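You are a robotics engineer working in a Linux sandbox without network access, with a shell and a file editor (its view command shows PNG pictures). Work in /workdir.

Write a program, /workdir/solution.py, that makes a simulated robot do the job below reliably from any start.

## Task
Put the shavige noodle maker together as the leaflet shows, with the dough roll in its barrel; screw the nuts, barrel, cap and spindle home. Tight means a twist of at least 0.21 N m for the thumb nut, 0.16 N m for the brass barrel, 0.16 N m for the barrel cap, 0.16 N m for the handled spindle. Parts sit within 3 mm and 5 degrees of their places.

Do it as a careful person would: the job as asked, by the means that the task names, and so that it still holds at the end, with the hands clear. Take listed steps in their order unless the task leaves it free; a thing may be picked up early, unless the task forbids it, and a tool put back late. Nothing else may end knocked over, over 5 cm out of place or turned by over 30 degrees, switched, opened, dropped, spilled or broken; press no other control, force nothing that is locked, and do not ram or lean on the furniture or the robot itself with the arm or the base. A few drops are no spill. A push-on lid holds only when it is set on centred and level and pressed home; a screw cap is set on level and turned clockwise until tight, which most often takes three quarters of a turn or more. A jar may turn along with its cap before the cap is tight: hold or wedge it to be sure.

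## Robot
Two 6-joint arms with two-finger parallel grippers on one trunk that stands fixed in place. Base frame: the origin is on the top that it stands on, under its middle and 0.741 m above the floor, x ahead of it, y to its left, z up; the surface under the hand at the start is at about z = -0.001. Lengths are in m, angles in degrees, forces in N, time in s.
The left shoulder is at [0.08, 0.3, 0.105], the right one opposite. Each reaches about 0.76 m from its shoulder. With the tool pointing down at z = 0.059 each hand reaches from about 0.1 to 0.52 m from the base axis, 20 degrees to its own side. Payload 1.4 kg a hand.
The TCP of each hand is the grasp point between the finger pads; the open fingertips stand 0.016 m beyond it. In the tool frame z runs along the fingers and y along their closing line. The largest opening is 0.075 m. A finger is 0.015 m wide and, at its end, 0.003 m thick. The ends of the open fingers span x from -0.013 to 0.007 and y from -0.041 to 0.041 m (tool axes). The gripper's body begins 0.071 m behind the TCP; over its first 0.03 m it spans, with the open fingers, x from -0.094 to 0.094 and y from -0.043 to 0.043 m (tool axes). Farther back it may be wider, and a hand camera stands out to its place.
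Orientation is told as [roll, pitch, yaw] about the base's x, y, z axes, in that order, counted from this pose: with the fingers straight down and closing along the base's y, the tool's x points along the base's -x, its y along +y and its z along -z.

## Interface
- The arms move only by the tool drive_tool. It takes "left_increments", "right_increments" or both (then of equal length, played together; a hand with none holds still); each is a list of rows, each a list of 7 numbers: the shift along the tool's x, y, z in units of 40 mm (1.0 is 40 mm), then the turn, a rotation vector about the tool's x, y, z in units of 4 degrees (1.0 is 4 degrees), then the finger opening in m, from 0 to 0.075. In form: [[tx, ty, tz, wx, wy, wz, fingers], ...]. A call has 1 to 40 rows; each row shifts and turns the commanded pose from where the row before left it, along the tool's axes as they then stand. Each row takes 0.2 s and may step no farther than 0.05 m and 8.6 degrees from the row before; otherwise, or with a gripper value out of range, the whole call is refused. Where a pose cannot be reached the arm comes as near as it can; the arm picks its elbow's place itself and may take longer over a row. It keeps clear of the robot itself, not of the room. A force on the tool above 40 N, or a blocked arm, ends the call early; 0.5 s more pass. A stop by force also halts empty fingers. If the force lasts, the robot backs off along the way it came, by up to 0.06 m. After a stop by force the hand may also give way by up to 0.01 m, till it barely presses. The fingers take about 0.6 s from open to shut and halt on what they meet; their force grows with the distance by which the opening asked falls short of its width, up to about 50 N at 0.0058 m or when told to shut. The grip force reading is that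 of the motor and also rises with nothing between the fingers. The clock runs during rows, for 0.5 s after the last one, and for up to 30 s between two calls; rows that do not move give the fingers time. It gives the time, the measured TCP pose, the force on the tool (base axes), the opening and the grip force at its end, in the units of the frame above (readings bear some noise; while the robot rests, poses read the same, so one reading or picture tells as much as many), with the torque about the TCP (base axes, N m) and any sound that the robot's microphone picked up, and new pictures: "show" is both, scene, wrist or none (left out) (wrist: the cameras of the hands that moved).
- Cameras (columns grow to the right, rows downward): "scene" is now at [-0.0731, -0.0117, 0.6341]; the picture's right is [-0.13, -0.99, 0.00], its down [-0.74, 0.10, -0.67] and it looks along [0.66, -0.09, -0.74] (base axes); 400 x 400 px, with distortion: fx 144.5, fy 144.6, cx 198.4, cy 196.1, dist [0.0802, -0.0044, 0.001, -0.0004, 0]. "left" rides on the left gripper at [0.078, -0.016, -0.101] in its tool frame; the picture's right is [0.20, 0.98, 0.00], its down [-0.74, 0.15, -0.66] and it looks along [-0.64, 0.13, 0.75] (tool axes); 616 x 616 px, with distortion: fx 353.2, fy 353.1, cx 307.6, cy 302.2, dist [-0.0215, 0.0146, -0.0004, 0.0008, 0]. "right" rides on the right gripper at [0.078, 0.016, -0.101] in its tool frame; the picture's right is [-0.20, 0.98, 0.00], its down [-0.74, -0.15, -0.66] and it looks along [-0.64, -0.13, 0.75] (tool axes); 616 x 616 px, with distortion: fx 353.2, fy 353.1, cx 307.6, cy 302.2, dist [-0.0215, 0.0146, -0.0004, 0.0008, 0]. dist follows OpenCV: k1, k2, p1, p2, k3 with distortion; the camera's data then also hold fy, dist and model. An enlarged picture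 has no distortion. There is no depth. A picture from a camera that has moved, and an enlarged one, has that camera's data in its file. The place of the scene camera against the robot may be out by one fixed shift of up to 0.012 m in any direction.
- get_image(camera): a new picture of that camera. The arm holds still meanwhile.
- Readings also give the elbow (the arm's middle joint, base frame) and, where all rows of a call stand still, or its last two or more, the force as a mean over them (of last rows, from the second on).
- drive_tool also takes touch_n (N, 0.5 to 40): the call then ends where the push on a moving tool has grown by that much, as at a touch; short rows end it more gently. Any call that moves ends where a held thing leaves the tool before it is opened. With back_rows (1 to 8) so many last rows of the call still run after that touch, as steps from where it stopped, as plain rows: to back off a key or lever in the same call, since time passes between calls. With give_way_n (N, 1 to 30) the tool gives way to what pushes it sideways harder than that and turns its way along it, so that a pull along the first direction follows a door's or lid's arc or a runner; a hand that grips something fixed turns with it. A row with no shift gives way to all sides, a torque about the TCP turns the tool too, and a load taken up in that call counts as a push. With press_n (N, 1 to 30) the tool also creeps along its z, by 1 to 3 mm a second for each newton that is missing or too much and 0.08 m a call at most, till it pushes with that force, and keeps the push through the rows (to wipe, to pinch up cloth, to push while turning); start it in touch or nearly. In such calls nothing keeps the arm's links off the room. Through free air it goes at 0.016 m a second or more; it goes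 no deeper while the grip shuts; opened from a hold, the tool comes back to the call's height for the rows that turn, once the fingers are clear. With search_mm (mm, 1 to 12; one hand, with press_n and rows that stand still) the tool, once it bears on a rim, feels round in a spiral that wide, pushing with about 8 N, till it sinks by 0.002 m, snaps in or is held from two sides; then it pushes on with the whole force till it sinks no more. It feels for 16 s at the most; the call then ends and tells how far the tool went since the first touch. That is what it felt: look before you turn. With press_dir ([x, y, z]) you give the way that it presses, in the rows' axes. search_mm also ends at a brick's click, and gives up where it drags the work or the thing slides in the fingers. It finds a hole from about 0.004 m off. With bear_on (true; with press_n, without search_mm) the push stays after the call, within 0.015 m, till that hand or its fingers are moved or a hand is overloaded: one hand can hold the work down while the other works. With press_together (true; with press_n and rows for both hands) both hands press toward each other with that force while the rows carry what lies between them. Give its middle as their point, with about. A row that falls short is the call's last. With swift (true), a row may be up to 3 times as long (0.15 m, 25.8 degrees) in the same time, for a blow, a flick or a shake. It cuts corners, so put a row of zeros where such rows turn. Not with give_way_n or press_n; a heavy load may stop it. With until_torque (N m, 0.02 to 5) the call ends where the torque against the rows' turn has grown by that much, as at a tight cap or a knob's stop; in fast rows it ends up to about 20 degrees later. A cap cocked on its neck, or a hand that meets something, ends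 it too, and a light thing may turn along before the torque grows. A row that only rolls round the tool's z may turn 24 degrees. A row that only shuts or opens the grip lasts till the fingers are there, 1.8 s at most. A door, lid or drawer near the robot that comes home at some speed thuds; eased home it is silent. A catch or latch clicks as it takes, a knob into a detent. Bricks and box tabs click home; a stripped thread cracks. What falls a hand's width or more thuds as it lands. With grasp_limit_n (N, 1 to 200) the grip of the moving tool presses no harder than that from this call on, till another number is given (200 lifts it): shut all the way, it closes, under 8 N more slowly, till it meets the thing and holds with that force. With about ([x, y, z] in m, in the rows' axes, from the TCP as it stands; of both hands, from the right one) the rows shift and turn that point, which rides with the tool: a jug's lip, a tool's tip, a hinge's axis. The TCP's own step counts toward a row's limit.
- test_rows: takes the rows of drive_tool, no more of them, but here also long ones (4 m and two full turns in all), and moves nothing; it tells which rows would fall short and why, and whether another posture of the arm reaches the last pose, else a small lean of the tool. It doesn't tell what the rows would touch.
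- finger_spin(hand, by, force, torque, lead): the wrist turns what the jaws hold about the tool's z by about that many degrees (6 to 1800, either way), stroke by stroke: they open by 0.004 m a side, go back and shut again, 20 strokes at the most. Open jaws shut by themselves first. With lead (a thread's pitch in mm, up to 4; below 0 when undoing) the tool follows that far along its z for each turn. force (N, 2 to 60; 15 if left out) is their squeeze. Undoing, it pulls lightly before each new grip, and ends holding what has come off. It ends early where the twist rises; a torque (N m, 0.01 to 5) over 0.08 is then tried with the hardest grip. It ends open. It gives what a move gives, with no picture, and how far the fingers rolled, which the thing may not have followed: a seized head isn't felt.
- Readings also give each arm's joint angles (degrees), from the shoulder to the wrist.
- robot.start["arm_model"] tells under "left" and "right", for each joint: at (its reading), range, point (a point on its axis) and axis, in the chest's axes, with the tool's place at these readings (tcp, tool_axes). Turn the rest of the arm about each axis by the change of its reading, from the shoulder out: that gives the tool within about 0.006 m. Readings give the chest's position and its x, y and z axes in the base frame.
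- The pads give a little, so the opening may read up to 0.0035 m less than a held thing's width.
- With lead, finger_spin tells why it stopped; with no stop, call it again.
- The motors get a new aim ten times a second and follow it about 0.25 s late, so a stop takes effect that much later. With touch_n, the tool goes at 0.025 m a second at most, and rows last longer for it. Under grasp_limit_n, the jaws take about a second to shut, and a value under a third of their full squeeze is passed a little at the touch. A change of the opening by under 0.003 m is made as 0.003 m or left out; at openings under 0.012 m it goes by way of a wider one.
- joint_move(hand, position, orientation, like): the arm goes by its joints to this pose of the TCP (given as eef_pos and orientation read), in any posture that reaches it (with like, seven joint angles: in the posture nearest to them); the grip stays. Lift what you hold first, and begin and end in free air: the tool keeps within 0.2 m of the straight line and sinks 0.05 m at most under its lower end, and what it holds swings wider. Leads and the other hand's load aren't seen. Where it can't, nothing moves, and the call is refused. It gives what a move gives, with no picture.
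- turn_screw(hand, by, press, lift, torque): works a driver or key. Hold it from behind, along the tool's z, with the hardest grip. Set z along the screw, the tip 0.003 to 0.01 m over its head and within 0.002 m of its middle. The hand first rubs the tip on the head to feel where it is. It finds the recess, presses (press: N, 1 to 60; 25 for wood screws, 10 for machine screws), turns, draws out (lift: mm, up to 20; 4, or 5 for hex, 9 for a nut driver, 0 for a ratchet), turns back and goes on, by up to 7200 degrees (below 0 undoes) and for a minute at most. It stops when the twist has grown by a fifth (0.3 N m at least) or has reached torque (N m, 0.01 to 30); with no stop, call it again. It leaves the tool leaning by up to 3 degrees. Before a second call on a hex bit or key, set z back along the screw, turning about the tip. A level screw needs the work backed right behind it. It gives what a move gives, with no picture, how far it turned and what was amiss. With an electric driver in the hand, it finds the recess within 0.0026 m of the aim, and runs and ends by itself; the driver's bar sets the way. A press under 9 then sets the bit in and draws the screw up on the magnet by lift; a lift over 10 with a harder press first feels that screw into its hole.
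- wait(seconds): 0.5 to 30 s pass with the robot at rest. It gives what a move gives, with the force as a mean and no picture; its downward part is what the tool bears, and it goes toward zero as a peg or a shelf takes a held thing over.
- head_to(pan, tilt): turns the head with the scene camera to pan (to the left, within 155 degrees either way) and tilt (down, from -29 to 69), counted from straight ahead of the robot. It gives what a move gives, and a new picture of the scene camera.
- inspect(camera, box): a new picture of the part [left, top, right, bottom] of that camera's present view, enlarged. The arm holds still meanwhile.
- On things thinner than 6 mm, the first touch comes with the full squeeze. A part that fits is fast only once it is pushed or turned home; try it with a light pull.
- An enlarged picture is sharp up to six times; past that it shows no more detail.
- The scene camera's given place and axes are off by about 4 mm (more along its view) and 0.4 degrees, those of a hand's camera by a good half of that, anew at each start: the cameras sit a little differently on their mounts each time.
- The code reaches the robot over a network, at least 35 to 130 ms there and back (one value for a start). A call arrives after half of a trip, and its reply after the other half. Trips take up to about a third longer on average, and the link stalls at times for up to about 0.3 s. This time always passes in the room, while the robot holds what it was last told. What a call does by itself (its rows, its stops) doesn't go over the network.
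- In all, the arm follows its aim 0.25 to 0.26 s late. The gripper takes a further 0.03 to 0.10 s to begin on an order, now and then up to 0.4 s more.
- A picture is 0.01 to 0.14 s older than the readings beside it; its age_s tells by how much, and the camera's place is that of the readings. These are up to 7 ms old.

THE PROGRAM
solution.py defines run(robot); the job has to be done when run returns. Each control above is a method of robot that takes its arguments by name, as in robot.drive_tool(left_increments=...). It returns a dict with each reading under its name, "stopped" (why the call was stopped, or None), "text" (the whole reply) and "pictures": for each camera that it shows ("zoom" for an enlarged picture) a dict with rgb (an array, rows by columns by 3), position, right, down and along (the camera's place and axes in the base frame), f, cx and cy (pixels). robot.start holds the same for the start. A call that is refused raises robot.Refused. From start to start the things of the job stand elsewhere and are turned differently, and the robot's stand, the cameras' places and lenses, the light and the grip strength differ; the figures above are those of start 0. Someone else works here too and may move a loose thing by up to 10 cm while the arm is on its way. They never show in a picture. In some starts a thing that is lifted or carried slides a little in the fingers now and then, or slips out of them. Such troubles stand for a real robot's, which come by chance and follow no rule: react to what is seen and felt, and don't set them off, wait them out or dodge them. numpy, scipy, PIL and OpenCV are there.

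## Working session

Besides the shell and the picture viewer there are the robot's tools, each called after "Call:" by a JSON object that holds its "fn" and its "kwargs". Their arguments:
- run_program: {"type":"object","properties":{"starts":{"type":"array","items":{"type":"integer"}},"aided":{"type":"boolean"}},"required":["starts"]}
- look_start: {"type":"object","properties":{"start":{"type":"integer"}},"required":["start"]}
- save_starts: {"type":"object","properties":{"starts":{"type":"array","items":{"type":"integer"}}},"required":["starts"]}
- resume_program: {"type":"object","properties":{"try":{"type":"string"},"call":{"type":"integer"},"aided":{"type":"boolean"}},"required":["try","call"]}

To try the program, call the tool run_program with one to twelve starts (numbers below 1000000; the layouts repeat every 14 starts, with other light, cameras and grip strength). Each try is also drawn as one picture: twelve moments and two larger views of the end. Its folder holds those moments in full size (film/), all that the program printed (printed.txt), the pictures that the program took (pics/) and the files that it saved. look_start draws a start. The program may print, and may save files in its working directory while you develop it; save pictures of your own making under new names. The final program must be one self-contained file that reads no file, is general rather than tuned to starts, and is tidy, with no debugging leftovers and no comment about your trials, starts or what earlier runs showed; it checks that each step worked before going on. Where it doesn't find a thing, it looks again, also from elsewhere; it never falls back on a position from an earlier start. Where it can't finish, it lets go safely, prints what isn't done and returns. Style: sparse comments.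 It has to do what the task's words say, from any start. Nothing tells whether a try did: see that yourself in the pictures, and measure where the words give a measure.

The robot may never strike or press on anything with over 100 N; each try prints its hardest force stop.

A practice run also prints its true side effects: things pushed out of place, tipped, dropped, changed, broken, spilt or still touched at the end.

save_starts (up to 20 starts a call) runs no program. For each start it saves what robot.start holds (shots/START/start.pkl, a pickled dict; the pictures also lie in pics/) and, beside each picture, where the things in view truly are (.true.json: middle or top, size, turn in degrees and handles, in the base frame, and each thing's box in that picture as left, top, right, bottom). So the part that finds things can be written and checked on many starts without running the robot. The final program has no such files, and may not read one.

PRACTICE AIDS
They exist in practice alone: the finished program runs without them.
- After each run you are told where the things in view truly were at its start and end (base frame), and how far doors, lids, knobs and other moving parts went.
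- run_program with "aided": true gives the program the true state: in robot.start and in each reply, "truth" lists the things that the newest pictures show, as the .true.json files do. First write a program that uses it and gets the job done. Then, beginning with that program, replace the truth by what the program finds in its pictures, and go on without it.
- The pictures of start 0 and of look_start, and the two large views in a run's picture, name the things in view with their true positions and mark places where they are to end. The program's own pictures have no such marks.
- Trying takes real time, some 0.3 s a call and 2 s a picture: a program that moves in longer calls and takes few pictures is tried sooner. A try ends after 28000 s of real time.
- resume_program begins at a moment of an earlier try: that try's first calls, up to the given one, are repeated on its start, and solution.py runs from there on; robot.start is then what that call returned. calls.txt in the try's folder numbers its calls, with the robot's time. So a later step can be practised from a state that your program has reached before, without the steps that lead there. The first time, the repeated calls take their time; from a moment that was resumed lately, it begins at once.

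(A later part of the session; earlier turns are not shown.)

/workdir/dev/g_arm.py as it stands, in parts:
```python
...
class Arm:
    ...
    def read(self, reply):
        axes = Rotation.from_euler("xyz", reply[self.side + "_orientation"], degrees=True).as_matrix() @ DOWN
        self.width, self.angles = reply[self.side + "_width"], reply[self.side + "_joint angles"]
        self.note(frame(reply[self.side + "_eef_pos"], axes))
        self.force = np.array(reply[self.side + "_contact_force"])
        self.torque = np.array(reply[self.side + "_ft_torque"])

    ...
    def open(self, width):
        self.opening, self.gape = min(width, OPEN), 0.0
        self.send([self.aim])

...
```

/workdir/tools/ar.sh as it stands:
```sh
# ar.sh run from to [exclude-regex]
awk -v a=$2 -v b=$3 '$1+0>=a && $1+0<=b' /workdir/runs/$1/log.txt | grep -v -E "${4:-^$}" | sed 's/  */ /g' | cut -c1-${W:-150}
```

Call:
{"fn": "run_program", "kwargs": {"starts": [68,110,132,54,136,79], "aided": true}}

```text
start 68: the program ran to its end; ended at 2415 s after 1295 calls; force stops 0; side effects: none; picture: runs/061_start68/film.png
truly, at the start (base frame, m): steel catch cup middle [0.139, -0.822, 0.006], turned -31.0 degrees; teak leg middle [0.293, -0.308, 0.021], turned 102.0 degrees; teak leg middle [0.233, -0.226, 0.021], turned -154.0 degrees; teak leg middle [0.16, -0.533, 0.021], turned -124.0 degrees; three-armed collar middle [0.411, -0.347, 0.001], turned 98.0 degrees; noodle sieve middle [0.235, -0.676, -0.003], turned -176.0 degrees; steamed dough roll middle [0.23, -0.82, 0.009], turned -89.0 degrees; thumb nut middle [0.082, -0.432, -0.001], turned 31.0 degrees; brass barrel middle [0.45, -0.93, 0.018], turned 147.0 degrees; barrel cap middle [0.376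, -0.814, 0.011], turned -17.0 degrees; handled spindle middle [0.568, -0.815, 0.029], turned -150.0 degrees; round spice tin middle [0.308, 0.171, 0.024], turned -90.0 degrees; window cup lid middle [0.383, -0.144, 0.001], turned 90.0 degrees; black cover knob middle [0.463, -0.144, 0.004], turned 90.0 degrees; masoor dal cup middle [0.303, -0.144, 0.011], turned 90.0 degrees; leaflet middle [0.608, 0.171, 0.123], turned -90.0 degrees
truly, at the end (base frame, m): steel catch cup middle [0.279, -0.509, 0.018], turned 20.0 degrees; teak leg middle [0.345, -0.511, 0.033], turned 56.0 degrees; teak leg middle [0.244, -0.565, 0.033], turned 164.0 degrees; teak leg middle [0.248, -0.451, 0.033], turned -96.0 degrees; three-armed collar middle [0.271, -0.494, 0.073], turned 29.0 degrees; teak piston middle [0.465, -0.615, 0.004], turned -122.0 degrees; thumb nut middle [0.244, -0.565, 0.079], turned 178.0 degrees; thumb nut middle [0.344, -0.511, 0.079], turned -20.0 degrees; thumb nut middle [0.247, -0.451, 0.079], turned 121.0 degrees; brass barrel middle [0.279, -0.509, 0.108], turned -166.0 degrees; barrel cap middle [0.376, -0.814, 0.011], turned -17.0 degrees; handled spindle middle [0.568, -0.815, 0.029], turned -150.0 degrees; round spice tin middle [0.308, 0.171, 0.024], turned -90.0 degrees
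Stopped: the dough is not where it was.
Not done: dough, piston, cap, spindle.
real 2935 cpu 481 543320
156 294s TROUBLE the fingers do not get around the cup
293 459s TROUBLE the fingers did not close on the collar
595 1023s TROUBLE no room to take the barrel that way
595 1023s TROUBLE no hand can bring the barrel to its place
638 1079s TROUBLE no hand can bring the barrel to its place
689 1188s TROUBLE the right arm did not get where it was sent
706 1246s TROUBLE stopped in row 4 (right hand): the held thing left the tool; the commanded pose is now the m
825 1413s TROUBLE the right arm did not get where it was sent
829 1418s TROUBLE the barrel is not where it was
963 1760s TROUBLE the fingers did not close on the dough
1038 1888s TROUBLE the dough is not where it was
1097 1977s TROUBLE the dough is not where it was
1235 2320s TROUBLE the fingers did not close on the dough
1294 2408s TROUBLE the dough is not where it was

start 110: the program ran to its end; ended at 1893 s after 1157 calls; force stops 0; side effects: none; picture: runs/061_start110/film.png
truly, at the start (base frame, m): steel catch cup middle [0.139, -0.822, 0.006], turned -31.0 degrees; teak leg middle [0.293, -0.308, 0.021], turned 102.0 degrees; teak leg middle [0.233, -0.226, 0.021], turned -154.0 degrees; teak leg middle [0.16, -0.533, 0.021], turned -124.0 degrees; three-armed collar middle [0.411, -0.347, 0.001], turned 98.0 degrees; noodle sieve middle [0.235, -0.676, -0.003], turned -176.0 degrees; steamed dough roll middle [0.23, -0.82, 0.009], turned -89.0 degrees; thumb nut middle [0.082, -0.432, -0.001], turned 31.0 degrees; brass barrel middle [0.45, -0.93, 0.018], turned 147.0 degrees; barrel cap middle [0.376, -0.814, 0.011], turned -17.0 degrees; handled spindle middle [0.568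, -0.815, 0.029], turned -150.0 degrees; round spice tin middle [0.308, 0.171, 0.024], turned -90.0 degrees; window cup lid middle [0.383, -0.144, 0.001], turned 90.0 degrees; black cover knob middle [0.463, -0.144, 0.004], turned 90.0 degrees; masoor dal cup middle [0.303, -0.144, 0.011], turned 90.0 degrees; leaflet middle [0.608, 0.171, 0.123], turned -90.0 degrees
truly, at the end (base frame, m): steel catch cup middle [0.308, -0.538, 0.018], turned 9.0 degrees; teak leg middle [0.274, -0.596, 0.033], turned 62.0 degrees; teak leg middle [0.275, -0.481, 0.033], turned 175.0 degrees; teak leg middle [0.374, -0.539, 0.033], turned -95.0 degrees; three-armed collar middle [0.3, -0.525, 0.073], turned 30.0 degrees; thumb nut middle [0.275, -0.596, 0.079], turned 169.0 degrees; thumb nut middle [0.275, -0.481, 0.079], turned -32.0 degrees; thumb nut middle [0.374, -0.539, 0.079], turned 105.0 degrees; brass barrel middle [0.308, -0.54, 0.108], turned 149.0 degrees; barrel cap middle [0.308, -0.54, 0.154], turned 2.0 degrees; handled spindle middle [0.308, -0.54, 0.193], turned 178.0 degrees; round spice tin middle [0.308, 0.171, 0.024], turned -90.0 degrees
The noodle maker is put together.
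real 2949 cpu 311 546964
553 1070s TROUBLE no room to take the barrel that way
553 1070s TROUBLE no hand can bring the barrel to its place
605 1167s TROUBLE the fingers do not get around the barrel
653 1248s TROUBLE the right arm did not get where it was sent
757 1410s TROUBLE the fingers did not close on the dough
855 1512s TROUBLE the piston does not sit right
888 1544s TROUBLE the piston does not sit right
992 1694s TROUBLE the spindle is not where it was

start 132: the program ran to its end; ended at 1381 s after 973 calls; force stops 1, the hardest at 41 N; side effects: none; picture: runs/061_start132/film.png
truly, at the start (base frame, m): steel catch cup middle [0.201, -0.523, 0.015], turned -37.0 degrees; teak leg middle [0.259, -0.102, 0.03], turned 39.0 degrees; teak leg middle [0.213, -0.134, 0.03], turned -175.0 degrees; teak leg middle [0.155, -0.231, 0.03], turned -129.0 degrees; three-armed collar middle [0.379, -0.091, 0.01], turned -74.0 degrees; steamed dough roll middle [0.382, -0.708, 0.018], turned 177.0 degrees; teak piston middle [0.204, -0.619, 0.013], turned -166.0 degrees; thumb nut middle [0.098, -0.118, 0.008], turned 137.0 degrees; thumb nut middle [0.457, -0.238, 0.008], turned -53.0 degrees; thumb nut middle [0.147, -0.18, 0.008], turned 67.0 degrees; brass barrel middle [0.315, -0.508, 0.027], turned 12.0 degrees; barrel cap middle [0.375, -0.635, 0.02], turned 101.0 degrees; handled spindle middle [0.464, -0.571, 0.009], turned -93.0 degrees; chilli powder cup middle [0.38, 0.216, 0.02], turned 91.0 degrees; window cup lid middle [0.46, 0.218, 0.01], turned 91.0 degrees; round spice tin middle [0.302, 0.37, 0.033], turned -89.0 degrees
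truly, at the end (base frame, m): steel catch cup middle [0.315, -0.323, 0.027], turned 31.0 degrees; teak leg middle [0.29, -0.384, 0.042], turned -13.0 degrees; teak leg middle [0.275, -0.27, 0.042], turned 153.0 degrees; teak leg middle [0.38, -0.315, 0.042], turned 0.0 degrees; three-armed collar middle [0.332, -0.321, 0.082], turned -82.0 degrees; thumb nut middle [0.275, -0.271, 0.088], turned 73.0 degrees; thumb nut middle [0.38, -0.314, 0.088], turned -96.0 degrees; thumb nut middle [0.29, -0.384, 0.088], turned 21.0 degrees; brass barrel middle [0.316, -0.324, 0.117], turned -173.0 degrees; barrel cap middle [0.316, -0.324, 0.163], turned 141.0 degrees; handled spindle middle [0.316, -0.324, 0.202], turned 67.0 degrees; round spice tin middle [0.302, 0.37, 0.033], turned -89.0 degrees; cardamom cup middle [0.3, 0.215, 0.02], turned 91.0 degrees; mustard seed cup middle [0.22, 0.213, 0.02], turned 91.0 degrees; chilli powder cup middle [0.38, 0.216, 0.02], turned 91.0 degrees; turmeric cup middle [0.302, 0.135, 0.02], turned 91.0 degrees
The noodle maker is put together.
real 2500 cpu 209 517528
592 920s TROUBLE the piston does not sit right
851 1190s TROUBLE the spindle does not go in
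893 1276s TROUBLE the right arm did not get where it was sent
894 1278s TROUBLE the right arm did not get where it was sent
895 1279s TROUBLE stopped in row 2 (right hand): the force on the tool passed its limit at 41 N (the readings 
896 1280s TROUBLE the right arm did not get where it was sent
901 1290s TROUBLE the cap is not where it was

start 54: the program ran to its end; ended at 2081 s after 1028 calls; force stops 0; side effects: none; picture: runs/061_start54/film.png
truly, at the start (base frame, m): steel catch cup middle [0.139, -0.522, 0.01], turned -31.0 degrees; teak leg middle [0.293, -0.008, 0.025], turned 102.0 degrees; teak leg middle [0.233, 0.074, 0.025], turned -154.0 degrees; teak leg middle [0.16, -0.233, 0.025], turned -124.0 degrees; three-armed collar middle [0.411, -0.047, 0.005], turned 98.0 degrees; noodle sieve middle [0.234, -0.376, 0.001], turned -176.0 degrees; steamed dough roll middle [0.23, -0.52, 0.013], turned -89.0 degrees; teak piston middle [0.465, -0.315, 0.007], turned -122.0 degrees; thumb nut middle [0.082, -0.132, 0.003], turned 31.0 degrees; thumb nut middle [0.215, -0.065, 0.003], turned -28.0 degrees; thumb nut middle [0.162, -0.053, 0.003], turned -157.0 degrees; barrel cap middle [0.376, -0.514, 0.015], turned -17.0 degrees; handled spindle middle [0.568, -0.515, 0.033], turned -150.0 degrees; chilli powder cup middle [0.383, 0.316, 0.015], turned 90.0 degrees; window cup lid middle [0.383, 0.236, 0.005], turned 90.0 degrees; window cup lid middle [0.463, 0.316, 0.005], turned 90.0 degrees
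truly, at the end (base frame, m): steel catch cup middle [0.276, -0.243, 0.022], turned 44.0 degrees; teak leg middle [0.34, -0.243, 0.036], turned 60.0 degrees; teak leg middle [0.241, -0.298, 0.036], turned 130.0 degrees; teak leg middle [0.242, -0.184, 0.036], turned 45.0 degrees; three-armed collar middle [0.267, -0.228, 0.076], turned 29.0 degrees; steamed dough roll middle [0.275, -0.243, 0.112], turned -39.0 degrees; teak piston middle [0.465, -0.315, 0.007], turned -122.0 degrees; thumb nut middle [0.341, -0.243, 0.082], turned -23.0 degrees; thumb nut middle [0.242, -0.184, 0.082], turned -55.0 degrees; thumb nut middle [0.241, -0.299, 0.082], turned 120.0 degrees; brass barrel middle [0.275, -0.242, 0.112], turned 109.0 degrees; barrel cap middle [0.376, -0.514, 0.015], turned -17.0 degrees; handled spindle middle [0.568, -0.515, 0.033], turned -150.0 degrees; mustard seed cup middle [0.223, 0.316, 0.015], turned 90.0 degrees; cardamom cup middle [0.303, 0.316, 0.015], turned 90.0 degrees; round spice tin middle [0.307, 0.471, 0.028], turned -90.0 degrees
Stopped: the dough is not where it was.
Not done: dough, piston, cap, spindle.
real 2580 cpu 347 541488
447 801s TROUBLE the right arm did not get where it was sent
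534 969s TROUBLE the right arm did not get where it was sent
538 974s TROUBLE the barrel is not where it was
671 1298s TROUBLE no hand can bring the dough to its place
788 1582s TROUBLE the dough is not where it was
857 1718s TROUBLE the dough is not where it was
922 1841s TROUBLE the dough is not where it was
1027 2076s TROUBLE the dough is not where it was

start 136: the program ran to its end; ended at 1198 s after 767 calls; force stops 0; side effects: none; picture: runs/061_start136/film.png
truly, at the start (base frame, m): steel catch cup middle [0.061, -0.478, 0.011], turned -86.0 degrees; teak leg middle [0.245, 0.034, 0.026], turned 138.0 degrees; teak leg middle [0.423, 0.08, 0.026], turned -164.0 degrees; teak leg middle [0.224, -0.091, 0.026], turned 34.0 degrees; three-armed collar middle [0.426, -0.034, 0.006], turned -13.0 degrees; noodle sieve middle [0.213, -0.427, 0.002], turned 36.0 degrees; steamed dough roll middle [0.449, -0.212, 0.014], turned -173.0 degrees; teak piston middle [0.162, -0.549, 0.009], turned -163.0 degrees; thumb nut middle [0.254, 0.085, 0.004], turned 111.0 degrees; thumb nut middle [0.171, 0.0, 0.004], turned -85.0 degrees; thumb nut middle [0.158, -0.346, 0.004], turned -122.0 degrees; brass barrel middle [0.324, -0.375, 0.034], turned 100.0 degrees; barrel cap middle [0.294, -0.481, 0.017], turned 82.0 degrees; handled spindle middle [0.408, -0.546, 0.035], turned -2.0 degrees; chilli powder cup middle [0.414, 0.315, 0.016], turned 88.0 degrees; cardamom cup middle [0.334, 0.318, 0.016], turned 88.0 degrees
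truly, at the end (base frame, m): steel catch cup middle [0.323, -0.237, 0.023], turned 23.0 degrees; teak leg middle [0.294, -0.178, 0.038], turned 102.0 degrees; teak leg middle [0.29, -0.293, 0.038], turned -17.0 degrees; three-armed collar middle [0.342, -0.237, 0.078], turned -93.0 degrees; thumb nut middle [0.289, -0.293, 0.084], turned -173.0 degrees; thumb nut middle [0.294, -0.179, 0.084], turned 61.0 degrees; brass barrel middle [0.325, -0.237, 0.114], turned 146.0 degrees; barrel cap middle [0.325, -0.237, 0.16], turned 140.0 degrees; handled spindle middle [0.325, -0.237, 0.198], turned 48.0 degrees; mustard seed cup middle [0.254, 0.32, 0.016], turned 88.0 degrees; tiffin tin middle [0.032, -0.718, 0.02], turned 88.0 degrees; cardamom cup middle [0.334, 0.318, 0.016], turned 88.0 degrees; round spice tin middle [0.343, 0.472, 0.029], turned -92.0 degrees; cumin cup middle [0.252, 0.24, 0.016], turned 88.0 degrees; turmeric cup middle [0.332, 0.238, 0.016], turned 88.0 degrees; chilli powder cup middle [0.414, 0.315, 0.016], turned 88.0 degrees
The noodle maker is put together.
real 2119 cpu 155 449372
607 1018s TROUBLE the spindle is not where it was

start 79: the program ran to its end; ended at 1529 s after 827 calls; force stops 0; side effects: none; picture: runs/061_start79/film.png
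truly, at the start (base frame, m): steel catch cup middle [0.15, -0.195, 0.009], turned 139.0 degrees; teak leg middle [0.323, 0.143, 0.024], turned 153.0 degrees; teak leg middle [0.215, 0.178, 0.024], turned 146.0 degrees; teak leg middle [0.151, 0.056, 0.024], turned -142.0 degrees; three-armed collar middle [0.428, 0.133, 0.004], turned 77.0 degrees; steamed dough roll middle [0.241, -0.259, 0.012], turned -88.0 degrees; teak piston middle [0.555, -0.387, 0.007], turned -92.0 degrees; thumb nut middle [0.158, -0.025, 0.002], turned 171.0 degrees; thumb nut middle [0.266, 0.054, 0.002], turned -164.0 degrees; thumb nut middle [0.148, 0.105, 0.002], turned 12.0 degrees; brass barrel middle [0.205, -0.437, 0.021], turned -102.0 degrees; barrel cap middle [0.329, -0.452, 0.014], turned 24.0 degrees; handled spindle middle [0.429, -0.425, 0.004], turned -78.0 degrees; masoor dal cup middle [0.355, 0.295, 0.014], turned 84.0 degrees; window cup lid middle [0.435, 0.286, 0.004], turned 84.0 degrees; turmeric cup middle [0.364, 0.374, 0.014], turned 84.0 degrees
truly, at the end (base frame, m): steel catch cup middle [0.31, -0.101, 0.021], turned 117.0 degrees; teak leg middle [0.284, -0.04, 0.036], turned 127.0 degrees; teak leg middle [0.271, -0.153, 0.036], turned 180.0 degrees; three-armed collar middle [0.305, -0.086, 0.076], turned 23.0 degrees; thumb nut middle [0.271, -0.153, 0.082], turned 113.0 degrees; thumb nut middle [0.285, -0.04, 0.082], turned 2.0 degrees; brass barrel middle [0.311, -0.101, 0.112], turned -136.0 degrees; barrel cap middle [0.311, -0.101, 0.158], turned 90.0 degrees; handled spindle middle [0.311, -0.101, 0.196], turned -7.0 degrees; tiffin tin middle [-0.035, -0.7, 0.017], turned 84.0 degrees; tiffin tin middle [-0.018, -0.551, 0.017], turned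 84.0 degrees; shallow tiffin lid middle [0.116, -0.718, 0.002], turned 84.0 degrees; tiffin tin middle [0.133, -0.568, 0.017], turned 84.0 degrees
The noodle maker is put together.
real 2484 cpu 164 402460
334 662s TROUBLE stopped in row 6 (left hand): the held thing left the tool; the commanded pose is now the mea
360 735s TROUBLE the fingers lost the nut
551 1108s TROUBLE the right arm did not get where it was sent
552 1109s TROUBLE the right arm did not get where it was sent
583 1146s TROUBLE the piston does not sit right
```

```bash
cd /workdir; sh tools/ar.sh 061_start54 430 560 "arrived|PEEK" | cut -c1-125 | head -120
```

```text
430 781s held sieve score 0.87 seen 0.86 [-0.01 0.01 -0. -0.02 -0. 0. ]
430 781s target collar score 0.72 seen 0.59 [-0.05 0.24 0.35 0.02 -0.21 -0.04]
430 781s align [-0.39 -0.6 0.87 0.46 -1.76 0. ]
432 782s held sieve score 0.87 seen 0.88 [-0.03 0.01 -0.01 0.03 0. -0. ]
432 782s target collar score 0.71 seen 0.59 [ 0. 0.25 -0.17 -0.01 0.06 0.01]
432 782s align [-0.24 -0.22 1.75 0.21 -0.74 0. ]
434 783s held sieve score 0.88 seen 0.78 [ 0.45 0.05 -0.17 0.32 -1.55 0. ]
434 783s target collar score 0.72 seen 0.58 [-0.28 -0.09 -0.08 -0.02 0.07 -0.02]
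434 783s enter [-0.01 0.19 3.93 0.19 -0.3 0. ] [-1.8 -2. 1.9]
435 784s lowered [ 0.06 0.13 -0.4 0.13 -0.13 0. ] [3.3 1.4 3. ]
438 787s target collar score 0.76 seen 0.60 [0.22 0.17 0.25 0.01 0.06 0.02]
438 787s gauge sieve score 0.91 seen 0.93 [-0.24 -0.19 0.45 -0.04 0.16 -0. ]
438 787s off seat sieve [-0.26 -0.15 0.45] 0.16
438 787s SAVE 9
438 787s STEP 9 barrel
438 787s move barrel goal 1 lean -52.5 49.0 cost 2.62 0.09 4.32 0.0
440 792s check barrel score 0.85 seen 0.98 [-1.66 3.3 0.49 -0.73 0.12 0.66]
442 795s check barrel score 0.85 seen 1.00 [-0.45 0.44 0.64 -3.74 2.37 -0.26]
442 795s miss [ 1.2 -1.72 2.28 -0.24 -0.31 0.01]
443 797s miss [ 1.46 -1.33 2.16 -0.02 -0.44 -0.15]
444 798s miss [ 0.93 -0.61 1.11 0.12 -0.34 -0.09]
445 798s miss [ 0.49 -0.43 0.61 0.02 -0.09 0.27]
446 800s shut 48.8
447 801s TROUBLE the right arm did not get where it was sent
450 828s held barrel score 0.86 seen 0.94 [-0.23 -0.49 -0.06 0.03 -0.01 0.18]
451 830s set down [-0.08 -0.19 -2.27 -0.17 0.08 0.04]
455 833s check barrel score 0.82 seen 0.81 [-2.29 -2.1 0.45 5.2 0.16 0.21]
455 833s move barrel goal 0 lean 82.5 49.0 cost 1.88 0.07 7.15 0.0
459 850s check barrel score 0.64 seen 1.00 [0.32 1.05 0.26 0.08 1.18 0.07]
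461 853s check barrel score 0.61 seen 1.00 [ 0.54 -0.34 -0.78 0.42 0.78 0.22]
461 853s miss [ 1.13 0.6 -2.29 0.43 0.18 0.22]
462 854s miss [ 0.01 1.21 -2.09 0.57 0.58 0.23]
463 855s miss [ 0.28 -0.69 1.41 0.3 0.52 0.37]
464 856s miss [ 0.76 -2.32 0.39 -0.07 0.4 0.36]
466 858s shut 47.9
469 865s held barrel score 0.74 seen 0.95 [-0.5 0.45 -0.48 1.26 1.07 0. ]
469 865s target collar score 0.50 seen 0.08 [-0.2 3.08 0.46 0. -0.05 0.26]
471 866s held barrel score 0.68 seen 0.52 [-0.14 0.12 -0.06 -0.22 0. -0. ]
471 866s target collar score 0.66 seen 0.81 [ 1.04 -1.57 0.49 -0.32 -0.28 -0.2 ]
471 866s align [ 1.24 -3.04 -4. -0.44 -0.46 -0. ]
473 867s held barrel score 0.65 seen 0.40 [ 0.07 -0.36 -0.1 -0.14 0.43 -0.02]
473 867s target collar score 0.57 seen 0.92 [-0.05 -0.24 -0.5 0.38 0.35 -0.03]
473 867s align [ 0.1 0.01 -0.38 0.77 -0.35 -0. ]
475 868s held barrel score 0.61 seen 0.33 [ 0.12 1.01 0.12 -0.41 -1.94 0.01]
475 868s target collar score 0.58 seen 0.51 [ 0.17 -0.25 -0.34 -0.1 0.18 0.12]
475 868s enter [ 0.42 -1.23 6.49 0.15 1.38 -0. ] [-0.2 0.3 1.6]
476 870s lowered [ 1.05 -0.67 -1.1 -0.31 0.77 0. ] [-3.8 6.4 -1.4]
479 872s target collar score 0.00 seen 0.00 [-0.26 -0.03 -0.11 0.03 -0.2 -0. ]
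479 872s gauge barrel score 0.77 seen 0.45 [-0.99 0.16 -4.85 1.42 0.04 0. ]
479 872s off seat barrel [-0.62 -0.76 1.14] 1.43
479 872s height 6.0
479 872s wind barrel right 0.0 -106.71 133.29
483 885s target collar score 0.70 seen 0.33 [-0.65 -1.48 0.03 -0.05 -0.32 -0.06]
487 897s stroke 481.41 48.8 [-1.23 1.5 36.61] [ 1. -1.2 0.5] [-0.1 -0.41 0.09]
491 908s stroke 242.43 48.4 [-1.17 1.53 36.96] [5.6 0.3 0.9] [0.11 0.02 0.11]
495 919s stroke 45.64 48.2 [-1.32 0.95 37.17] [3.7 1.2 2.1] [ 0.12 -0.19 0.14]
509 937s strain barrel 0.69 89.51
509 937s stroke 1.85 48.6 [-0.89 0.19 37.17] [-7.9 -2.9 -0.5] [ 0.02 -0.75 0.69]
512 939s target collar score 0.69 seen 0.29 [-0.35 0.95 -0.54 0.15 0.09 -0.05]
512 939s gauge barrel score 0.86 seen 0.97 [ 1.22 -0.27 0.27 -1.55 -0.04 -0. ]
512 939s height 0.42
513 939s SAVE 10
513 939s STEP 10 dough
513 939s move dough goal 1 lean 22.5 38.0 cost 0.57 0.21 3.48 0.0
516 946s check dough score 0.95 seen 1.00 [ 0.41 -1.09 -1.36 0.32 0.06 -0. ]
518 948s check dough score 0.86 seen 1.00 [-0.48 0.33 -0.04 0.12 0.06 -0. ]
518 948s miss [ 0.72 -0.01 0.71 -0.21 -0.11 0.22]
519 951s shut 33.8
522 956s held dough score 0.76 seen 0.95 [ 0.25 -0. 2.18 -0.04 -0.41 0. ]
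522 956s target barrel score 0.82 seen 0.73 [ 1.39 -0.72 -0.54 -0. -0.31 -0. ]
524 958s held dough score 0.83 seen 0.94 [-0.02 -0.02 0.01 -0.03 0.04 -0. ]
524 958s target barrel score 0.78 seen 0.82 [-0.52 0.11 0.38 0.08 0.3 0. ]
524 958s align [ 1.19 -0.51 -2.98 0.24 0.22 0. ]
526 958s held dough score 0.81 seen 0.95 [-0.01 0. 0.02 0.01 0.02 -0. ]
526 958s target barrel score 0.79 seen 0.82 [-0.02 -0.5 0.01 -0.12 0.02 -0. ]
526 958s align [ 0.22 -0.78 -0.1 -0.2 -0.46 0. ]
528 960s held dough score 0.79 seen 0.95 [ 0.01 0.01 0. -0.02 -0.02 0. ]
528 960s target barrel score 0.77 seen 0.83 [-0.17 0.47 0.14 0.13 0.01 0. ]
528 960s align [-0.01 0.35 0.39 0.33 -0.48 -0. ]
530 961s held dough score 0.80 seen 0.94 [ 0. -0. -0.01 0.01 -0.01 -0. ]
530 961s target barrel score 0.83 seen 0.71 [ 0.44 -0.47 -0.29 -0.1 -0.2 0. ]
530 961s enter [ 0.13 -0.14 5.39 0.54 -2.53 0. ] [ 0.6 -0.5 1.2]
531 962s lowered [ 0.49 -0.08 0.9 -0.05 -0.06 -0. ] [2.5 1. 2.1]
534 969s TROUBLE the right arm did not get where it was sent
538 974s target barrel score 0.08 seen 0.94 [-5.35 -4.48 -1.5 0.07 -0.32 -0. ]
538 974s TROUBLE the barrel is not where it was
540 978s work 0.78 [-35.51 -2.51 0.33 0.14 0.12 -0.65]
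```

```bash
cd /workdir; cat tools/ac.sh; sh tools/ac.sh 061_start54 439 449; sh tools/ac.sh 061_start54 528 538; sh tools/ar.sh 061_start54 530 538 | grep PEEK
```

```text
awk -v a=$2 -v b=$3 '/^[0-9]/{n=$1+0} n>=a && n<=b' /workdir/runs/$1/calls.log | grep -v inspect | sed "s/  */ /g; s/_increments//; s/drive_tool //" | cut -c1-${W:-210}
439 792.5 {'right': 15} None 
 lag [-0.3 0.9 -0.93 -0.51 -0.44 -0.56] [ 3.03 -5.25 -0.5 -0.44 -0.43 0.4 ] q [-42. 27. 89. 23. 83. -5.] F [-2. 1.5 2. ]
441 794.9 {'right': 5} None 
 lag [-0.14 0.81 0.12 -0.78 -0.43 -0.51] [ 0.61 -0.96 -5.9 0.05 0.07 0.53] q [-42. 30. 97. 12. 83. -6.] F [-0.2 -0.1 2.5]
443 796.6 {'right': 1} None 
 lag [-0.21 0.05 -0.88 -0. -0.14 -0.57] [ 2.21 -4.59 5.12 -0.81 -0.5 0.29] q [-42. 30. 97. 12. 83. -6.] F [-0.1 -0.4 -1.5]
444 797.5 {'right': 1} None 
 lag [-0.03 0.01 -1.08 0.01 -0.06 -0.12] [ 4.04 -3.91 6.71 -0.73 -0.78 0.09] q [-42. 30. 97. 12. 83. -6.] F [-0.2 0.9 -0.6]
445 798.3 {'right': 1} None 
 lag [ 0.04 0.04 -0.08 -0.84 -0.06 0.3 ] [ 2.98 -1.64 2.06 -0.37 -0.79 -0.15] q [-42. 30. 97. 12. 83. -5.] F [ 4.1 -4.7 -0.1]
446 799.6 {'right': 1, 'grasp_limit_n': 40} None 
 lag [ 0.02 -0.02 -0.02 -0.74 0.07 0.21] [ 2.18 -1.75 1.94 -0.44 -0.62 -0.18] q [-42. 30. 97. 12. 83. -5.] F [ 1. -2. 0.9]
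447 801.0 {'right': 4} None 
 lag [-0.01 -1.93 -1.93 -1.45 -0.22 0.08] [10.56 -9.05 32.86 -3.35 -4.11 0.02] q [-42. 26. 91. 22. 83. -5.] F [ 0.3 0.3 -6.5]
448 822.1 joint_move {'hand': 'right', 'position': [0.4462985727950574, -0.6241988253955723, 0.07229653567591075], 'orientation': [2.5999999999999943, -40.9, -34.999999999999986], 'like': [-41.9, 26.2, 0.0, 91.
449 827.9 {'right': 25} None 
 lag [ 0.27 0.27 -1.19 -2.02 0.41 0.22] [ 6.35 11.62 10.12 2.43 -1.65 -0.11] q [ 59. -22. 140. 26. 87. 2.] F [-1.2 -3.7 -4.7]
529 960.6 {'right': 1} None 
 lag [-0.13 0.37 0.32 -0.05 -0.15 0.2 ] [-0.27 -0.07 -3.02 0.06 0.66 -0.27] q [ 13. -10. 101. 71. 91. 8.] F [ 0.6 -0.5 1.2]
531 962.1 {'right': 3} None 
 lag [ 0.04 -0.59 0.47 -0.94 0.22 -0.02] [ 1.75 -0.08 0.76 0.03 -1.07 -0.02] q [ 13. -13. 108. 64. 91. 8.] F [2.5 1. 2.1]
532 962.1 get_image {'camera': 'right'} None taken
533 967.9 {'right': 1} None 
 lag [-0.04 -0.54 0.47 -0.89 0.15 0.09] [ 1.66 -0.18 0.55 0.12 -0.97 -0.18] q [ 13. -14. 108. 64. 91. 8.] F [2. 1.2 1.9]
534 969.4 {'right': 4} None 
 lag [ 0.02 -3.71 -6.48 0.58 0.16 0.38] [11.08 2.59 44.63 2.13 -9.38 -0.37] q [ 13. -6. 100. 76. 90. 8.] F [ -5.5 -1.9 -31.7]
535 970.8 {'right': 4} None 
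 lag [ 0.14 -1.79 0.49 -0.75 0.15 -0.19] [-1.7 -0.4 4.8 0.27 -2.04 0.3 ] q [13. -5. 87. 86. 90. 8.] F [ 3.4 0.7 -27.5]
536 971.8 joint_move {'hand': 'right', 'position': [0.2918054448409492, -0.24269918642025642, 0.21760119019864765], 'orientation': [1.4000000000000057, -11.600000000000003, 4.399999999999999], 'like': [12.6, -4
537 973.6 {'right': 5} None 
 lag [ 0.32 -0.33 0.3 -0.61 0.5 0.53] [ 1.21 0.68 0.48 0.11 -0.79 -0.36] q [ 23. -25. 108. 70. 104. 23.] F [ 3.8 -0.2 4.7]
532 962s PEEK held sieve [ 308. -239. 88.] t0 dough [ 310. -239. 145.] t0 piston [ 465. -315. 7.] t0 barrel [ 309. -239. 112.] t0
```

```bash
cd /workdir; cat > tools/rel.py <<'E'
import glob,re,sys
for d in sorted(glob.glob('/workdir/runs/0[4-9][0-9]_start*')):
    try: L=open(d+'/log.txt').read().split('\n'); C=open(d+'/calls.log').read().split('\n')
    except: continue
    calls={}
    for i,l in enumerate(C):
        if l[:1].isdigit(): calls[int(l.split()[0])]=(l,C[i+1] if C[i+1].startswith('  ') else '')
    step=None
    for i,l in enumerate(L):
        if ' STEP ' in l: step=l.split()[-1]
        if ' shut ' in l: w=l.split()[-1]
        if step==sys.argv[1] and ' lowered ' in l:
            n=int(l.split()[0]); k=[m for m in range(n+1,n+5) if m in calls and 'drive_tool' in calls[m][0]][:2]
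            if len(k)<2: continue
            off=next((x for x in L[i:i+12] if 'off seat' in x),'')
            print(d[14:],w,re.sub(' +',' ',l[l.index('['):l.index(']')+1])[:22],'open %.1fs'%(float(calls[k[0]][0].split()[1])-float(calls[n][0].split()[1])),calls[k[0]][1].split('F')[-1],calls[k[1]][1].split('F')[-1],off.split()[-1:] )
E
python tools/rel.py dough
```

```text
042_start20 33.3 [-0.48 -0.23 0.85 0.02 open 0.9s  [1.5 1.4 1.9]  [-3.  -3.6 -4.4] ['3.76']
042_start22 33.3 [ 0.03 -0.99 1.49 -0.0 open 6.0s  [ 0.3 -0.5  0.3]  [ -4.6  -3.7 -25.9] ['6.49']
042_start23 33.3 [ 0.82 -0.42 1.88 -0.0 open 5.7s  [1.7 2.1 1.4]  [-5.7 -2.6 -6.5] ['0.16']
042_start26 33.3 [ 0.71 -1.12 0.98 -0.1 open 0.9s  [3.9 3.1 2.5]  [-0.3  0.8 -1.9] ['9.5']
042_start27 33.6 [ 1.13 -0.3 3.92 0.12  open 0.8s  [-0.5 -0.1 -4. ]  [ 0.7  0.3 -1.4] ['4.91']
045_start25 33.6 [-0.11 0.05 0.44 -0.06 open 5.6s  [3.4 0.3 3.1]  [1.3 1.4 0. ] ['5.47']
045_start28 33.4 [ 0.49 -0.33 0.66 0.11 open 5.6s  [2.2 3.7 3.2]  [-1.1 -0.4 -3. ] ['5.25']
045_start30 33.0 [ 0.15 -0.33 -0.1 -0.0 open 1.6s  [ 0.   1.2 -0.3]  [-4.5 -0.5 -6. ] ['5.14']
045_start33 34.7 [ 0.64 0.16 1.05 -0.14 open 1.0s  [ 0.7 -1.4  1.3]  [-2.5  1.1 -3.5] ['7.29']
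045_start34 34.3 [ 1.23 1.28 1.31 0.1 - open 0.8s  [-1.2 -1.6 -1.6]  [-2.8 -2.1 -4.7] ['8.55']
045_start39 34.8 [-0.23 0.14 0.17 0.27  open 0.9s  [0.1 2.1 0.1]  [-3.1 -1.6 -5.5] ['5.23']
047_start34 34.3 [ 0.45 -0.18 2.03 0.43 open 5.8s  [2.  3.4 2.6]  [ 2.2  1.8 -0.7] ['5.35']
050_start43 33.6 [ 0.46 0.23 1.35 0.02  open 5.6s  [3.9 0.1 2.3]  [ 3.1 -0.6 -1.1] ['4.63']
050_start46 33.4 [-0.8 -0.17 0.08 0.05  open 1.1s  [ 2.7 -0.1  1.6]  [-2.6 -0.3 -3.6] ['4.85']
050_start47 33.2 [-0.32 0.19 1.47 -0.05 open 5.6s  [ 0.7 -1.4  1.9]  [-0.1  1.4 -3.8] ['6.29']
050_start49 33.2 [-0.29 0.25 0.47 0.09  open 1.3s  [1.7 2.8 2.1]  [-2.6 -2.3 -4.1] ['0.31']
050_start52 34.3 [ 0.79 -0.61 0.94 -0.0 open 5.8s  [ 3.2 -0.1  2.2]  [ 0.1 -0.4 -0.8] ['5.42']
050_start55 33.8 [ 0.26 -1.03 1.87 -0.1 open 0.9s  [ 0.7  0.4 -0.7]  [ 0.2  1.1 -1.4] ['5.26']
054_start56 33.4 [-0.48 -0.33 -0.64 0.0 open 1.1s  [0.8 0.4 0.6]  [-4.  -2.4 -5. ] ['5.26']
054_start58 33.7 [ 0.18 -0. 1. -0. -0.1 open 1.3s  [ 1.1 -0.4  3.4]  [-3.3  0.  -5.1] ['7.4']
054_start61 34.7 [ 0.77 -1.02 1.23 -0.0 open 0.9s  [-3.6  0.2 -5. ]  [-0.9 -0.4 -2.1] ['7.14']
054_start62 33.5 [ 1.03 0.27 0.46 -0.14 open 0.8s  [-1.  -2.  -1.4]  [-2.4 -2.3 -2. ] ['0.45']
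054_start65 33.3 [ 0.8 0.06 3.29 0.06 - open 5.7s  [0.  2.  2.1]  [ 0.6  1.2 -1.7] ['5.23']
061_start110 34.8 [ 0.67 -0.23 -0.98 0.0 open 1.2s  [ 2.6 -1.   1.4]  [-2.5  1.1 -3.5] ['5.08']
061_start132 34.0 [ 0.52 -0.02 1.6 0.07  open 5.7s  [ 2.7 -0.3  4.4]  [-0.9 -0.1 -0.5] ['4.2']
061_start136 33.3 [-0.05 -0.92 0.91 -0.1 open 1.0s  [ 1.7 -0.9  1.6]  [-2.8 -0.8 -3.7] ['5.68']
061_start54 33.8 [ 0.49 -0.08 0.9 -0.05 open 5.8s  [2.  1.2 1.9]  [ -5.5  -1.9 -31.7] []
061_start68 34.2 [ 0.52 -0.59 0.49 0.07 open 5.8s  [ 3.  -2.5  2. ]  [ -1.9   2.  -24.7] []
061_start79 33.0 [ 0.2 -0.35 1.02 0.02  open 5.7s  [3.6 2.4 2.8]  [ -7.3  -5.4 -31.7] ['7.33']
```

```bash
cd /workdir; for k in cup leg collar nut sieve barrel piston cap spindle; do python tools/rel.py $k | python -c "
import sys,re
R=[(float(re.search(r'open ([\d.]+)',l)[1]),float(re.findall(r'\[([^\[\]]*)\]',l[l.index('open'):])[1].split()[-1]),l.split()[0]) for l in sys.stdin]
print('$k',len(R),sorted(R)[-3:],sorted(R,key=lambda r:r[1])[:2])"; done
# any large forces in calls
cat > tools/bigf.py <<'E'
import glob,sys,re
for d in sorted(glob.glob('/workdir/runs/%s*_start*'%sys.argv[1])):
    try: C=open(d+'/calls.log').read().split('\n'); L=open(d+'/log.txt').read().split('\n')
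    except: continue
    steps=[(int(l.split()[0]),l.split()[-1]) for l in L if ' STEP ' in l]; out=[]
    for a,b in zip(C,C[1:]):
        if b.startswith('    lag') and a[:1].isdigit():
            F=[float(x) for x in b.split('F')[-1].strip(' []').split()]; n=int(a.split()[0]); f=sum(x*x for x in F)**.5
            if f>float(sys.argv[2]): out.append('%d%s:%d'%(n,([k for m,k in steps if m<n] or ['-'])[-1][:3],f))
    print(d[14:],' '.join(out))
E
python tools/bigf.py 05 14; python tools/bigf.py 06 14
```

```text
cup 29 [(1.8, -4.2, '045_start30'), (1.9, -3.8, '042_start22'), (1.9, -2.1, '061_start110')] [(1.0, -4.5, '050_start55'), (1.8, -4.2, '045_start30')]
leg 87 [(1.9, -4.0, '045_start34'), (1.9, -3.7, '054_start62'), (1.9, -3.0, '061_start68')] [(1.0, -4.9, '061_start110'), (1.0, -4.6, '045_start39')]
collar 29 [(1.4, -2.1, '045_start39'), (1.7, -3.9, '042_start22'), (1.9, -3.1, '042_start25')] [(1.0, -7.2, '050_start55'), (1.0, -6.1, '054_start62')]
nut 86 [(1.9, -2.5, '054_start58'), (1.9, -0.3, '045_start25'), (2.2, -2.8, '045_start30')] [(1.0, -6.7, '042_start22'), (0.9, -6.3, '054_start56')]
sieve 28 [(1.4, -2.9, '050_start46'), (1.5, -3.3, '054_start58'), (1.5, -2.5, '061_start68')] [(1.0, -5.6, '061_start136'), (1.0, -5.3, '050_start55')]
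barrel 35 [(1.8, -2.8, '042_start26'), (1.8, -1.1, '050_start43'), (1.9, -2.6, '045_start25')] [(1.0, -5.7, '054_start65'), (1.0, -5.7, '061_start136')]
piston 39 [(1.2, -4.5, '047_start34'), (1.4, -5.2, '045_start30'), (1.4, -5.2, '050_start55')] [(1.0, -6.4, '061_start136'), (1.2, -6.1, '054_start58')]
cap 27 [(1.8, -4.6, '045_start30'), (1.9, -3.3, '050_start46'), (1.9, 3.0, '042_start22')] [(1.0, -7.6, '054_start56'), (1.0, -6.6, '042_start27')]
spindle 27 [(2.7, 0.8, '050_start49'), (2.8, -1.9, '042_start23'), (2.8, 0.1, '050_start47')] [(2.6, -3.7, '050_start52'), (2.6, -3.6, '050_start46')]
050_start43 42-:14 180leg:14 571pis:15
050_start46 503pis:15 510pis:15 603cap:15 616cap:14 664cap:15
050_start47 733spi:14 865spi:14
050_start49 692spi:14
050_start52 47-:14 60-:15 636spi:14 643spi:16 695spi:14
050_start55 35-:14 412nut:14 414nut:14 418nut:14 442nut:15 443nut:15 444nut:16 456nut:14 477nut:14 551bar:14 703spi:14 723spi:14
051_start52 
052_start52 
053_start52 640spi:15
054_start56 183col:15 825spi:16 831spi:14
054_start58 4-:14
054_start61 746spi:14
054_start62 
054_start65 385nut:14
054_start68 
061_start110 600bar:16 1038spi:14
061_start132 541dou:14 893spi:24 894spi:37
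061_start136 160leg:16
061_start54 7-:14 534dou:32 535dou:27 698dou:14
061_start68 199cup:14 674bar:14 680bar:15 682bar:16 825dou:24 826dou:33 968dou:14 1031dou:14 1149dou:14 1186dou:14 1281dou:15
061_start79 551dou:32 738spi:15
```

```bash
cd /workdir; sh tools/ar.sh 061_start54 540 800 "arrived|PEEK" | cut -c1-135 | head -50
```

```text
540 978s work 0.78 [-35.51 -2.51 0.33 0.14 0.12 -0.65]
583 1033s found dough 0.78 [ 404.95 -414.87 11.67] [-0.49 0.87 0.03]
585 1039s examined dough score 0.05 seen 1.00 [-0.18 -0.04 0.2 0.47 0.26 0.16]
587 1044s examined dough score 0.05 seen 1.00 [-0.89 -0.1 0.03 0.49 0.3 -0.68]
587 1044s identify dough -2.77 [ 400.02 -380.67 31.17] 90.74 [-5. -3. -4. -3.]
587 1044s found dough 0.72 [ 401.85 -417.11 14.5 ] [-0.53 0.85 0. ]
589 1050s examined dough score 0.06 seen 1.00 [-0.66 0.17 0.04 0.56 0.35 -0.49]
591 1055s examined dough score 0.06 seen 1.00 [ 0.23 -0.31 0.23 0.17 0.11 0.63]
591 1055s identify dough -2.12 [ 395.73 -374.21 39.54] 95.75 [-4. -3. -3. -2.]
647 1220s found dough 0.73 [ 452.92 -420.44 12.03] [ 0.49 0.87 -0. ]
649 1223s examined dough score 0.04 seen 1.00 [-0.24 0.11 0.2 -0.1 0.06 0.26]
651 1228s examined dough score 0.05 seen 1.00 [-0.3 0.16 -0.16 0.29 -0.16 0.46]
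651 1228s identify dough -3.07 [ 478.37 -408.46 3.39] 78.0 [-6. -4. -4. -3.]
665 1275s found dough 0.72 [ 54.65 -216.05 11.62] [ 1. 0. -0.]
668 1287s examined dough score 0.18 seen 1.00 [ 0.04 -1.59 0.25 -0. 0.5 -0.82]
671 1298s examined dough score 0.12 seen 1.00 [-0.18 -1.38 1.21 -0. 0.2 1.45]
671 1298s identify dough 6.3 [ 35.59 -209.56 1.88] 88.95 [-4. 0. 6. -0.]
671 1298s TROUBLE no hand can bring the dough to its place
675 1327s work 0.73 [ 0.4 -0.41 0.85 0.03 0.1 0.11]
720 1394s found dough 0.71 [ 411.41 -395.48 13.14] [0.81 0.59 0.01]
722 1400s examined dough score 0.09 seen 1.00 [ 0.29 0.19 -0.69 0.06 -0.09 -0.33]
724 1404s examined dough score 0.07 seen 1.00 [-0.11 -0.03 -0.11 -0.12 0.17 0.16]
724 1404s identify dough -2.5 [ 401.58 -381.08 27.96] 88.04 [-3. -3. -3. -3.]
726 1409s found dough 0.81 [ 402.4 -416.54 14.56] [-0.53 0.85 0. ]
728 1416s examined dough score 0.04 seen 1.00 [-0.17 -0.28 0.18 0.57 0.36 0.29]
730 1420s examined dough score 0.07 seen 1.00 [ 0.01 -0.4 -0.13 0.21 0.13 -0.33]
730 1420s identify dough -2.9 [ 398.35 -379.42 34.19] 84.5 [-4. -3. -4. -3.]
730 1420s found dough 0.75 [ 404.53 -415.24 12.04] [ 0.56 -0.83 -0. ]
732 1427s examined dough score 0.05 seen 1.00 [ 0.02 0.08 -0.3 0.48 0.32 -0.41]
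734 1431s examined dough score 0.06 seen 1.00 [ 0.14 -0.36 0.06 -0.25 -0.17 0.36]
734 1431s identify dough -2.41 [ 400.52 -380.96 31.44] 89.4 [-4. -3. -3. -2.]
734 1431s found dough 0.74 [ 406.54 -415.66 11.09] [-0.49 0.87 0.01]
736 1438s examined dough score 0.06 seen 1.00 [ 0.18 -0. -0.34 0.44 0.25 0.1 ]
738 1442s examined dough score 0.07 seen 1.00 [ 0.17 -0.16 -0.16 -0.71 -0.4 -0.3 ]
738 1442s identify dough -2.5 [ 409.79 -398.89 8.67] 16.8 [-4. -2. -4. -4.]
782 1566s found dough 0.77 [464.31 250.03 12.87] [ 0.58 0.81 -0.01]
784 1570s examined dough score 0.07 seen 1.00 [-0.39 0.11 -0.21 0.58 -0.41 0.49]
786 1574s examined dough score 0.25 seen 1.00 [-0.26 0.19 -0.06 2.21 -1.58 0.23]
786 1574s identify dough 5.77 [466.82 232.98 11.39] 1.9 [ 6. 1. -0. 4.]
786 1574s move dough goal 0 lean 50.0 38.0 cost 4.19 0.21 6.74 0.0
788 1582s check dough score 0.21 seen 1.00 [ 0.6 13.97 -0.83 3.75 4.67 0.09]
788 1582s TROUBLE the dough is not where it was
792 1593s work 0.74 [-0.04 0.07 0.63 0.05 0.1 -0.08]
```

```bash
cd /workdir; sh tools/ar.sh 061_start132 715 905 "arrived|PEEK|side cap|target cap|held spin|cross spin" | cut -c1-125 | head -120
```

```text
718 1104s check spindle score 0.51 seen 1.00 [-0.61 -0.23 0.69 2.58 -0.17 -0.12]
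718 1104s move spindle goal 1 lean 67.5 12.0 cost 1.36 3.06 11.46 0.0
720 1128s check spindle score 0.49 seen 0.69 [-1.21 -2.23 -5.61 -0.53 -4.79 0.27]
722 1130s check spindle score 0.45 seen 0.64 [ 1.29 -0.07 -1.62 0.43 -1.19 0.68]
722 1130s miss [ 0.99 -0.44 -2.37 0.57 -1.31 0.92]
723 1132s miss [ 1.01 -0.55 -2.13 0.69 -0.83 0.19]
724 1132s miss [ 1. -0.5 -1.92 0.51 -0.78 -0.27]
725 1133s miss [ 0.63 -0.58 -1.76 0.6 -0.84 -0.51]
727 1135s shut 11.0
737 1149s align [-1.43 -2.48 -7.16 -0.43 0.43 0. ]
740 1150s align [-0.46 1.45 -0.67 -0.18 -0.3 -0. ]
743 1151s align [ 1.84 -0.68 2.31 -0.94 -1.71 -0. ]
746 1152s align [ 0.14 1.31 -1.22 0.38 1.12 0. ]
749 1154s align [ 1.75 0.84 1.68 0.48 -0.94 -0. ]
752 1155s align [ 0.31 -0.98 0.35 -1.26 -0.81 -0. ]
755 1156s align [ 4.52 -2.17 -1.87 -2.44 -2.91 -0.01]
758 1157s align [-3.16 3.13 -0.43 1.98 3.46 0.01]
761 1158s align [ 1.12 -0.04 0.7 -0.81 -0.48 -0. ]
764 1159s align [-0.13 -0.21 -0.1 -0.23 -0.16 -0. ]
767 1160s enter [ 0.34 -0.48 0.3 -0.77 -1.23 0. ] [-1.7 0.4 2.2]
770 1162s enter [-0.51 -0.16 0.41 -0.16 -1.42 0. ] [-1.4 2.8 3.3]
773 1162s enter [-3.63 1.07 1.29 -0.02 0.08 0. ] [0.3 1.1 3.5]
778 1164s align [ 0.22 0.48 -2.63 0.75 0.34 0. ]
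781 1165s align [-0.35 -0.26 -0.79 0.47 0.4 0. ]
784 1166s enter [-0.19 0.01 0.26 0.54 -1.02 -0. ] [-1.8 -1.7 0.5]
787 1168s enter [-1.54 -0.23 0.35 0.23 -0.61 -0. ] [-1. 0.3 3.1]
790 1168s enter [-5.24 2.96 -0.2 1.88 1.26 0. ] [0.8 2.6 5.7]
795 1170s align [ 1.46 -3.12 -1.59 -1.23 -1.24 -0. ]
798 1171s align [ 0.23 1.09 -1.48 0.05 -0.11 -0. ]
801 1172s align [ 2.19 -1.29 2.55 -1.46 -1.59 -0. ]
804 1173s align [-1.01 0.85 -0.51 -0.06 0.96 0. ]
807 1174s align [ 1.26 0.22 1.33 -0.33 -0.87 -0. ]
810 1176s align [-0.96 -0.02 0.19 -0.17 -0.23 -0. ]
813 1177s align [ 1.85 0.32 2.58 -0.25 -0.24 -0. ]
816 1178s align [ 1.56 -0.3 3.25 -0.63 -1.29 -0. ]
819 1179s align [-0.51 1.36 0.24 0.09 0.39 0. ]
822 1180s align [ 0.64 -0.48 -1.87 0.35 0.03 -0. ]
825 1181s enter [-1.73 -0.58 0.31 -0.34 0. 0. ] [1.5 1.1 2.5]
828 1182s enter [-1.84 0.6 0.73 0.37 0.7 0. ] [ 1.5 -0.8 3.6]
831 1183s enter [-1.78 0.64 0.92 -0.64 1.15 0. ] [ 0.4 -3.8 -4.9]
836 1184s align [-1.2 0.33 -2.85 1.18 -0.46 -0. ]
839 1186s align [-0.26 0.24 -0.59 0.57 0.42 0. ]
842 1187s enter [-0.62 -0.64 0.28 -0.17 -0.96 -0. ] [-0.1 -0.8 1.9]
845 1188s enter [-1.67 -0.48 0.4 -0.34 -0.8 0. ] [-1.2 -0.1 2.1]
848 1189s enter [-3.57 1.01 1.26 0.36 0.39 -0. ] [-0.4 -0.6 -0.1]
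851 1190s TROUBLE the spindle does not go in
858 1220s set down [ 0.48 1.14 -3.68 -0.14 0.31 0.02]
864 1224s check spindle score 0.45 seen 0.69 [ 0.17 -3.6 -3.97 4.55 0.67 -0.77]
864 1224s move spindle goal 1 lean 90.0 12.0 cost 2.91 3.12 14.93 0.0
866 1245s check spindle score 0.59 seen 0.94 [-1.66 0.53 8.72 -7.51 -3.93 -0.06]
868 1247s check spindle score 0.52 seen 0.75 [ 0.3 -0.52 -2.21 2.54 0.78 0.03]
868 1247s miss [ 1.48 -1.66 -0.85 2.43 1.01 0.06]
869 1249s miss [ 1.71 0.62 2.16 0.42 -0.2 -0.18]
870 1250s miss [-1.17 0.63 -0.3 -0.26 -0.01 -0.11]
871 1251s shut 11.0
878 1265s grip [-0.57 -0.49 1.6 -3.2 0.5 -0.46]
882 1267s grip [-0.05 -0.42 1.07 -3.08 0.65 -0.15]
882 1267s align [ 1.32 -0.81 -5.82 -0.46 0.41 0. ]
885 1268s grip [-0.11 -0.35 0.77 -3.17 1.56 -0.3 ]
885 1268s align [-0.48 -0.08 1.19 -0.04 -0.69 0. ]
888 1270s grip [-0.3 -0.12 1.48 -3.31 0.27 0.05]
888 1270s enter [-0.05 0.03 3.92 -0.1 -0.71 0. ] [-5.5 3.1 -3.2]
889 1271s lowered [-0.27 -0.27 -0.29 -0.18 -0.01 0. ] [ 3.1 -2.3 1.9]
893 1276s TROUBLE the right arm did not get where it was sent
894 1278s TROUBLE the right arm did not get where it was sent
895 1279s TROUBLE stopped in row 2 (right hand): the force on the tool passed its limit at 41 N (the readings are from after 
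896 1280s TROUBLE the right arm did not get where it was sent
901 1290s TROUBLE the cap is not where it was
903 1292s work 0.7 [ 5.64 17.65 0.56 0.21 0.05 7.13]
905 1295s gauge spindle score 0.74 seen 1.00 [ -0.16 0.08 0.48 -0.28 -0.47 -16.81]
905 1295s off seat spindle [-0.02 -0.18 16.48] 0.57
905 1295s height 16.48
```

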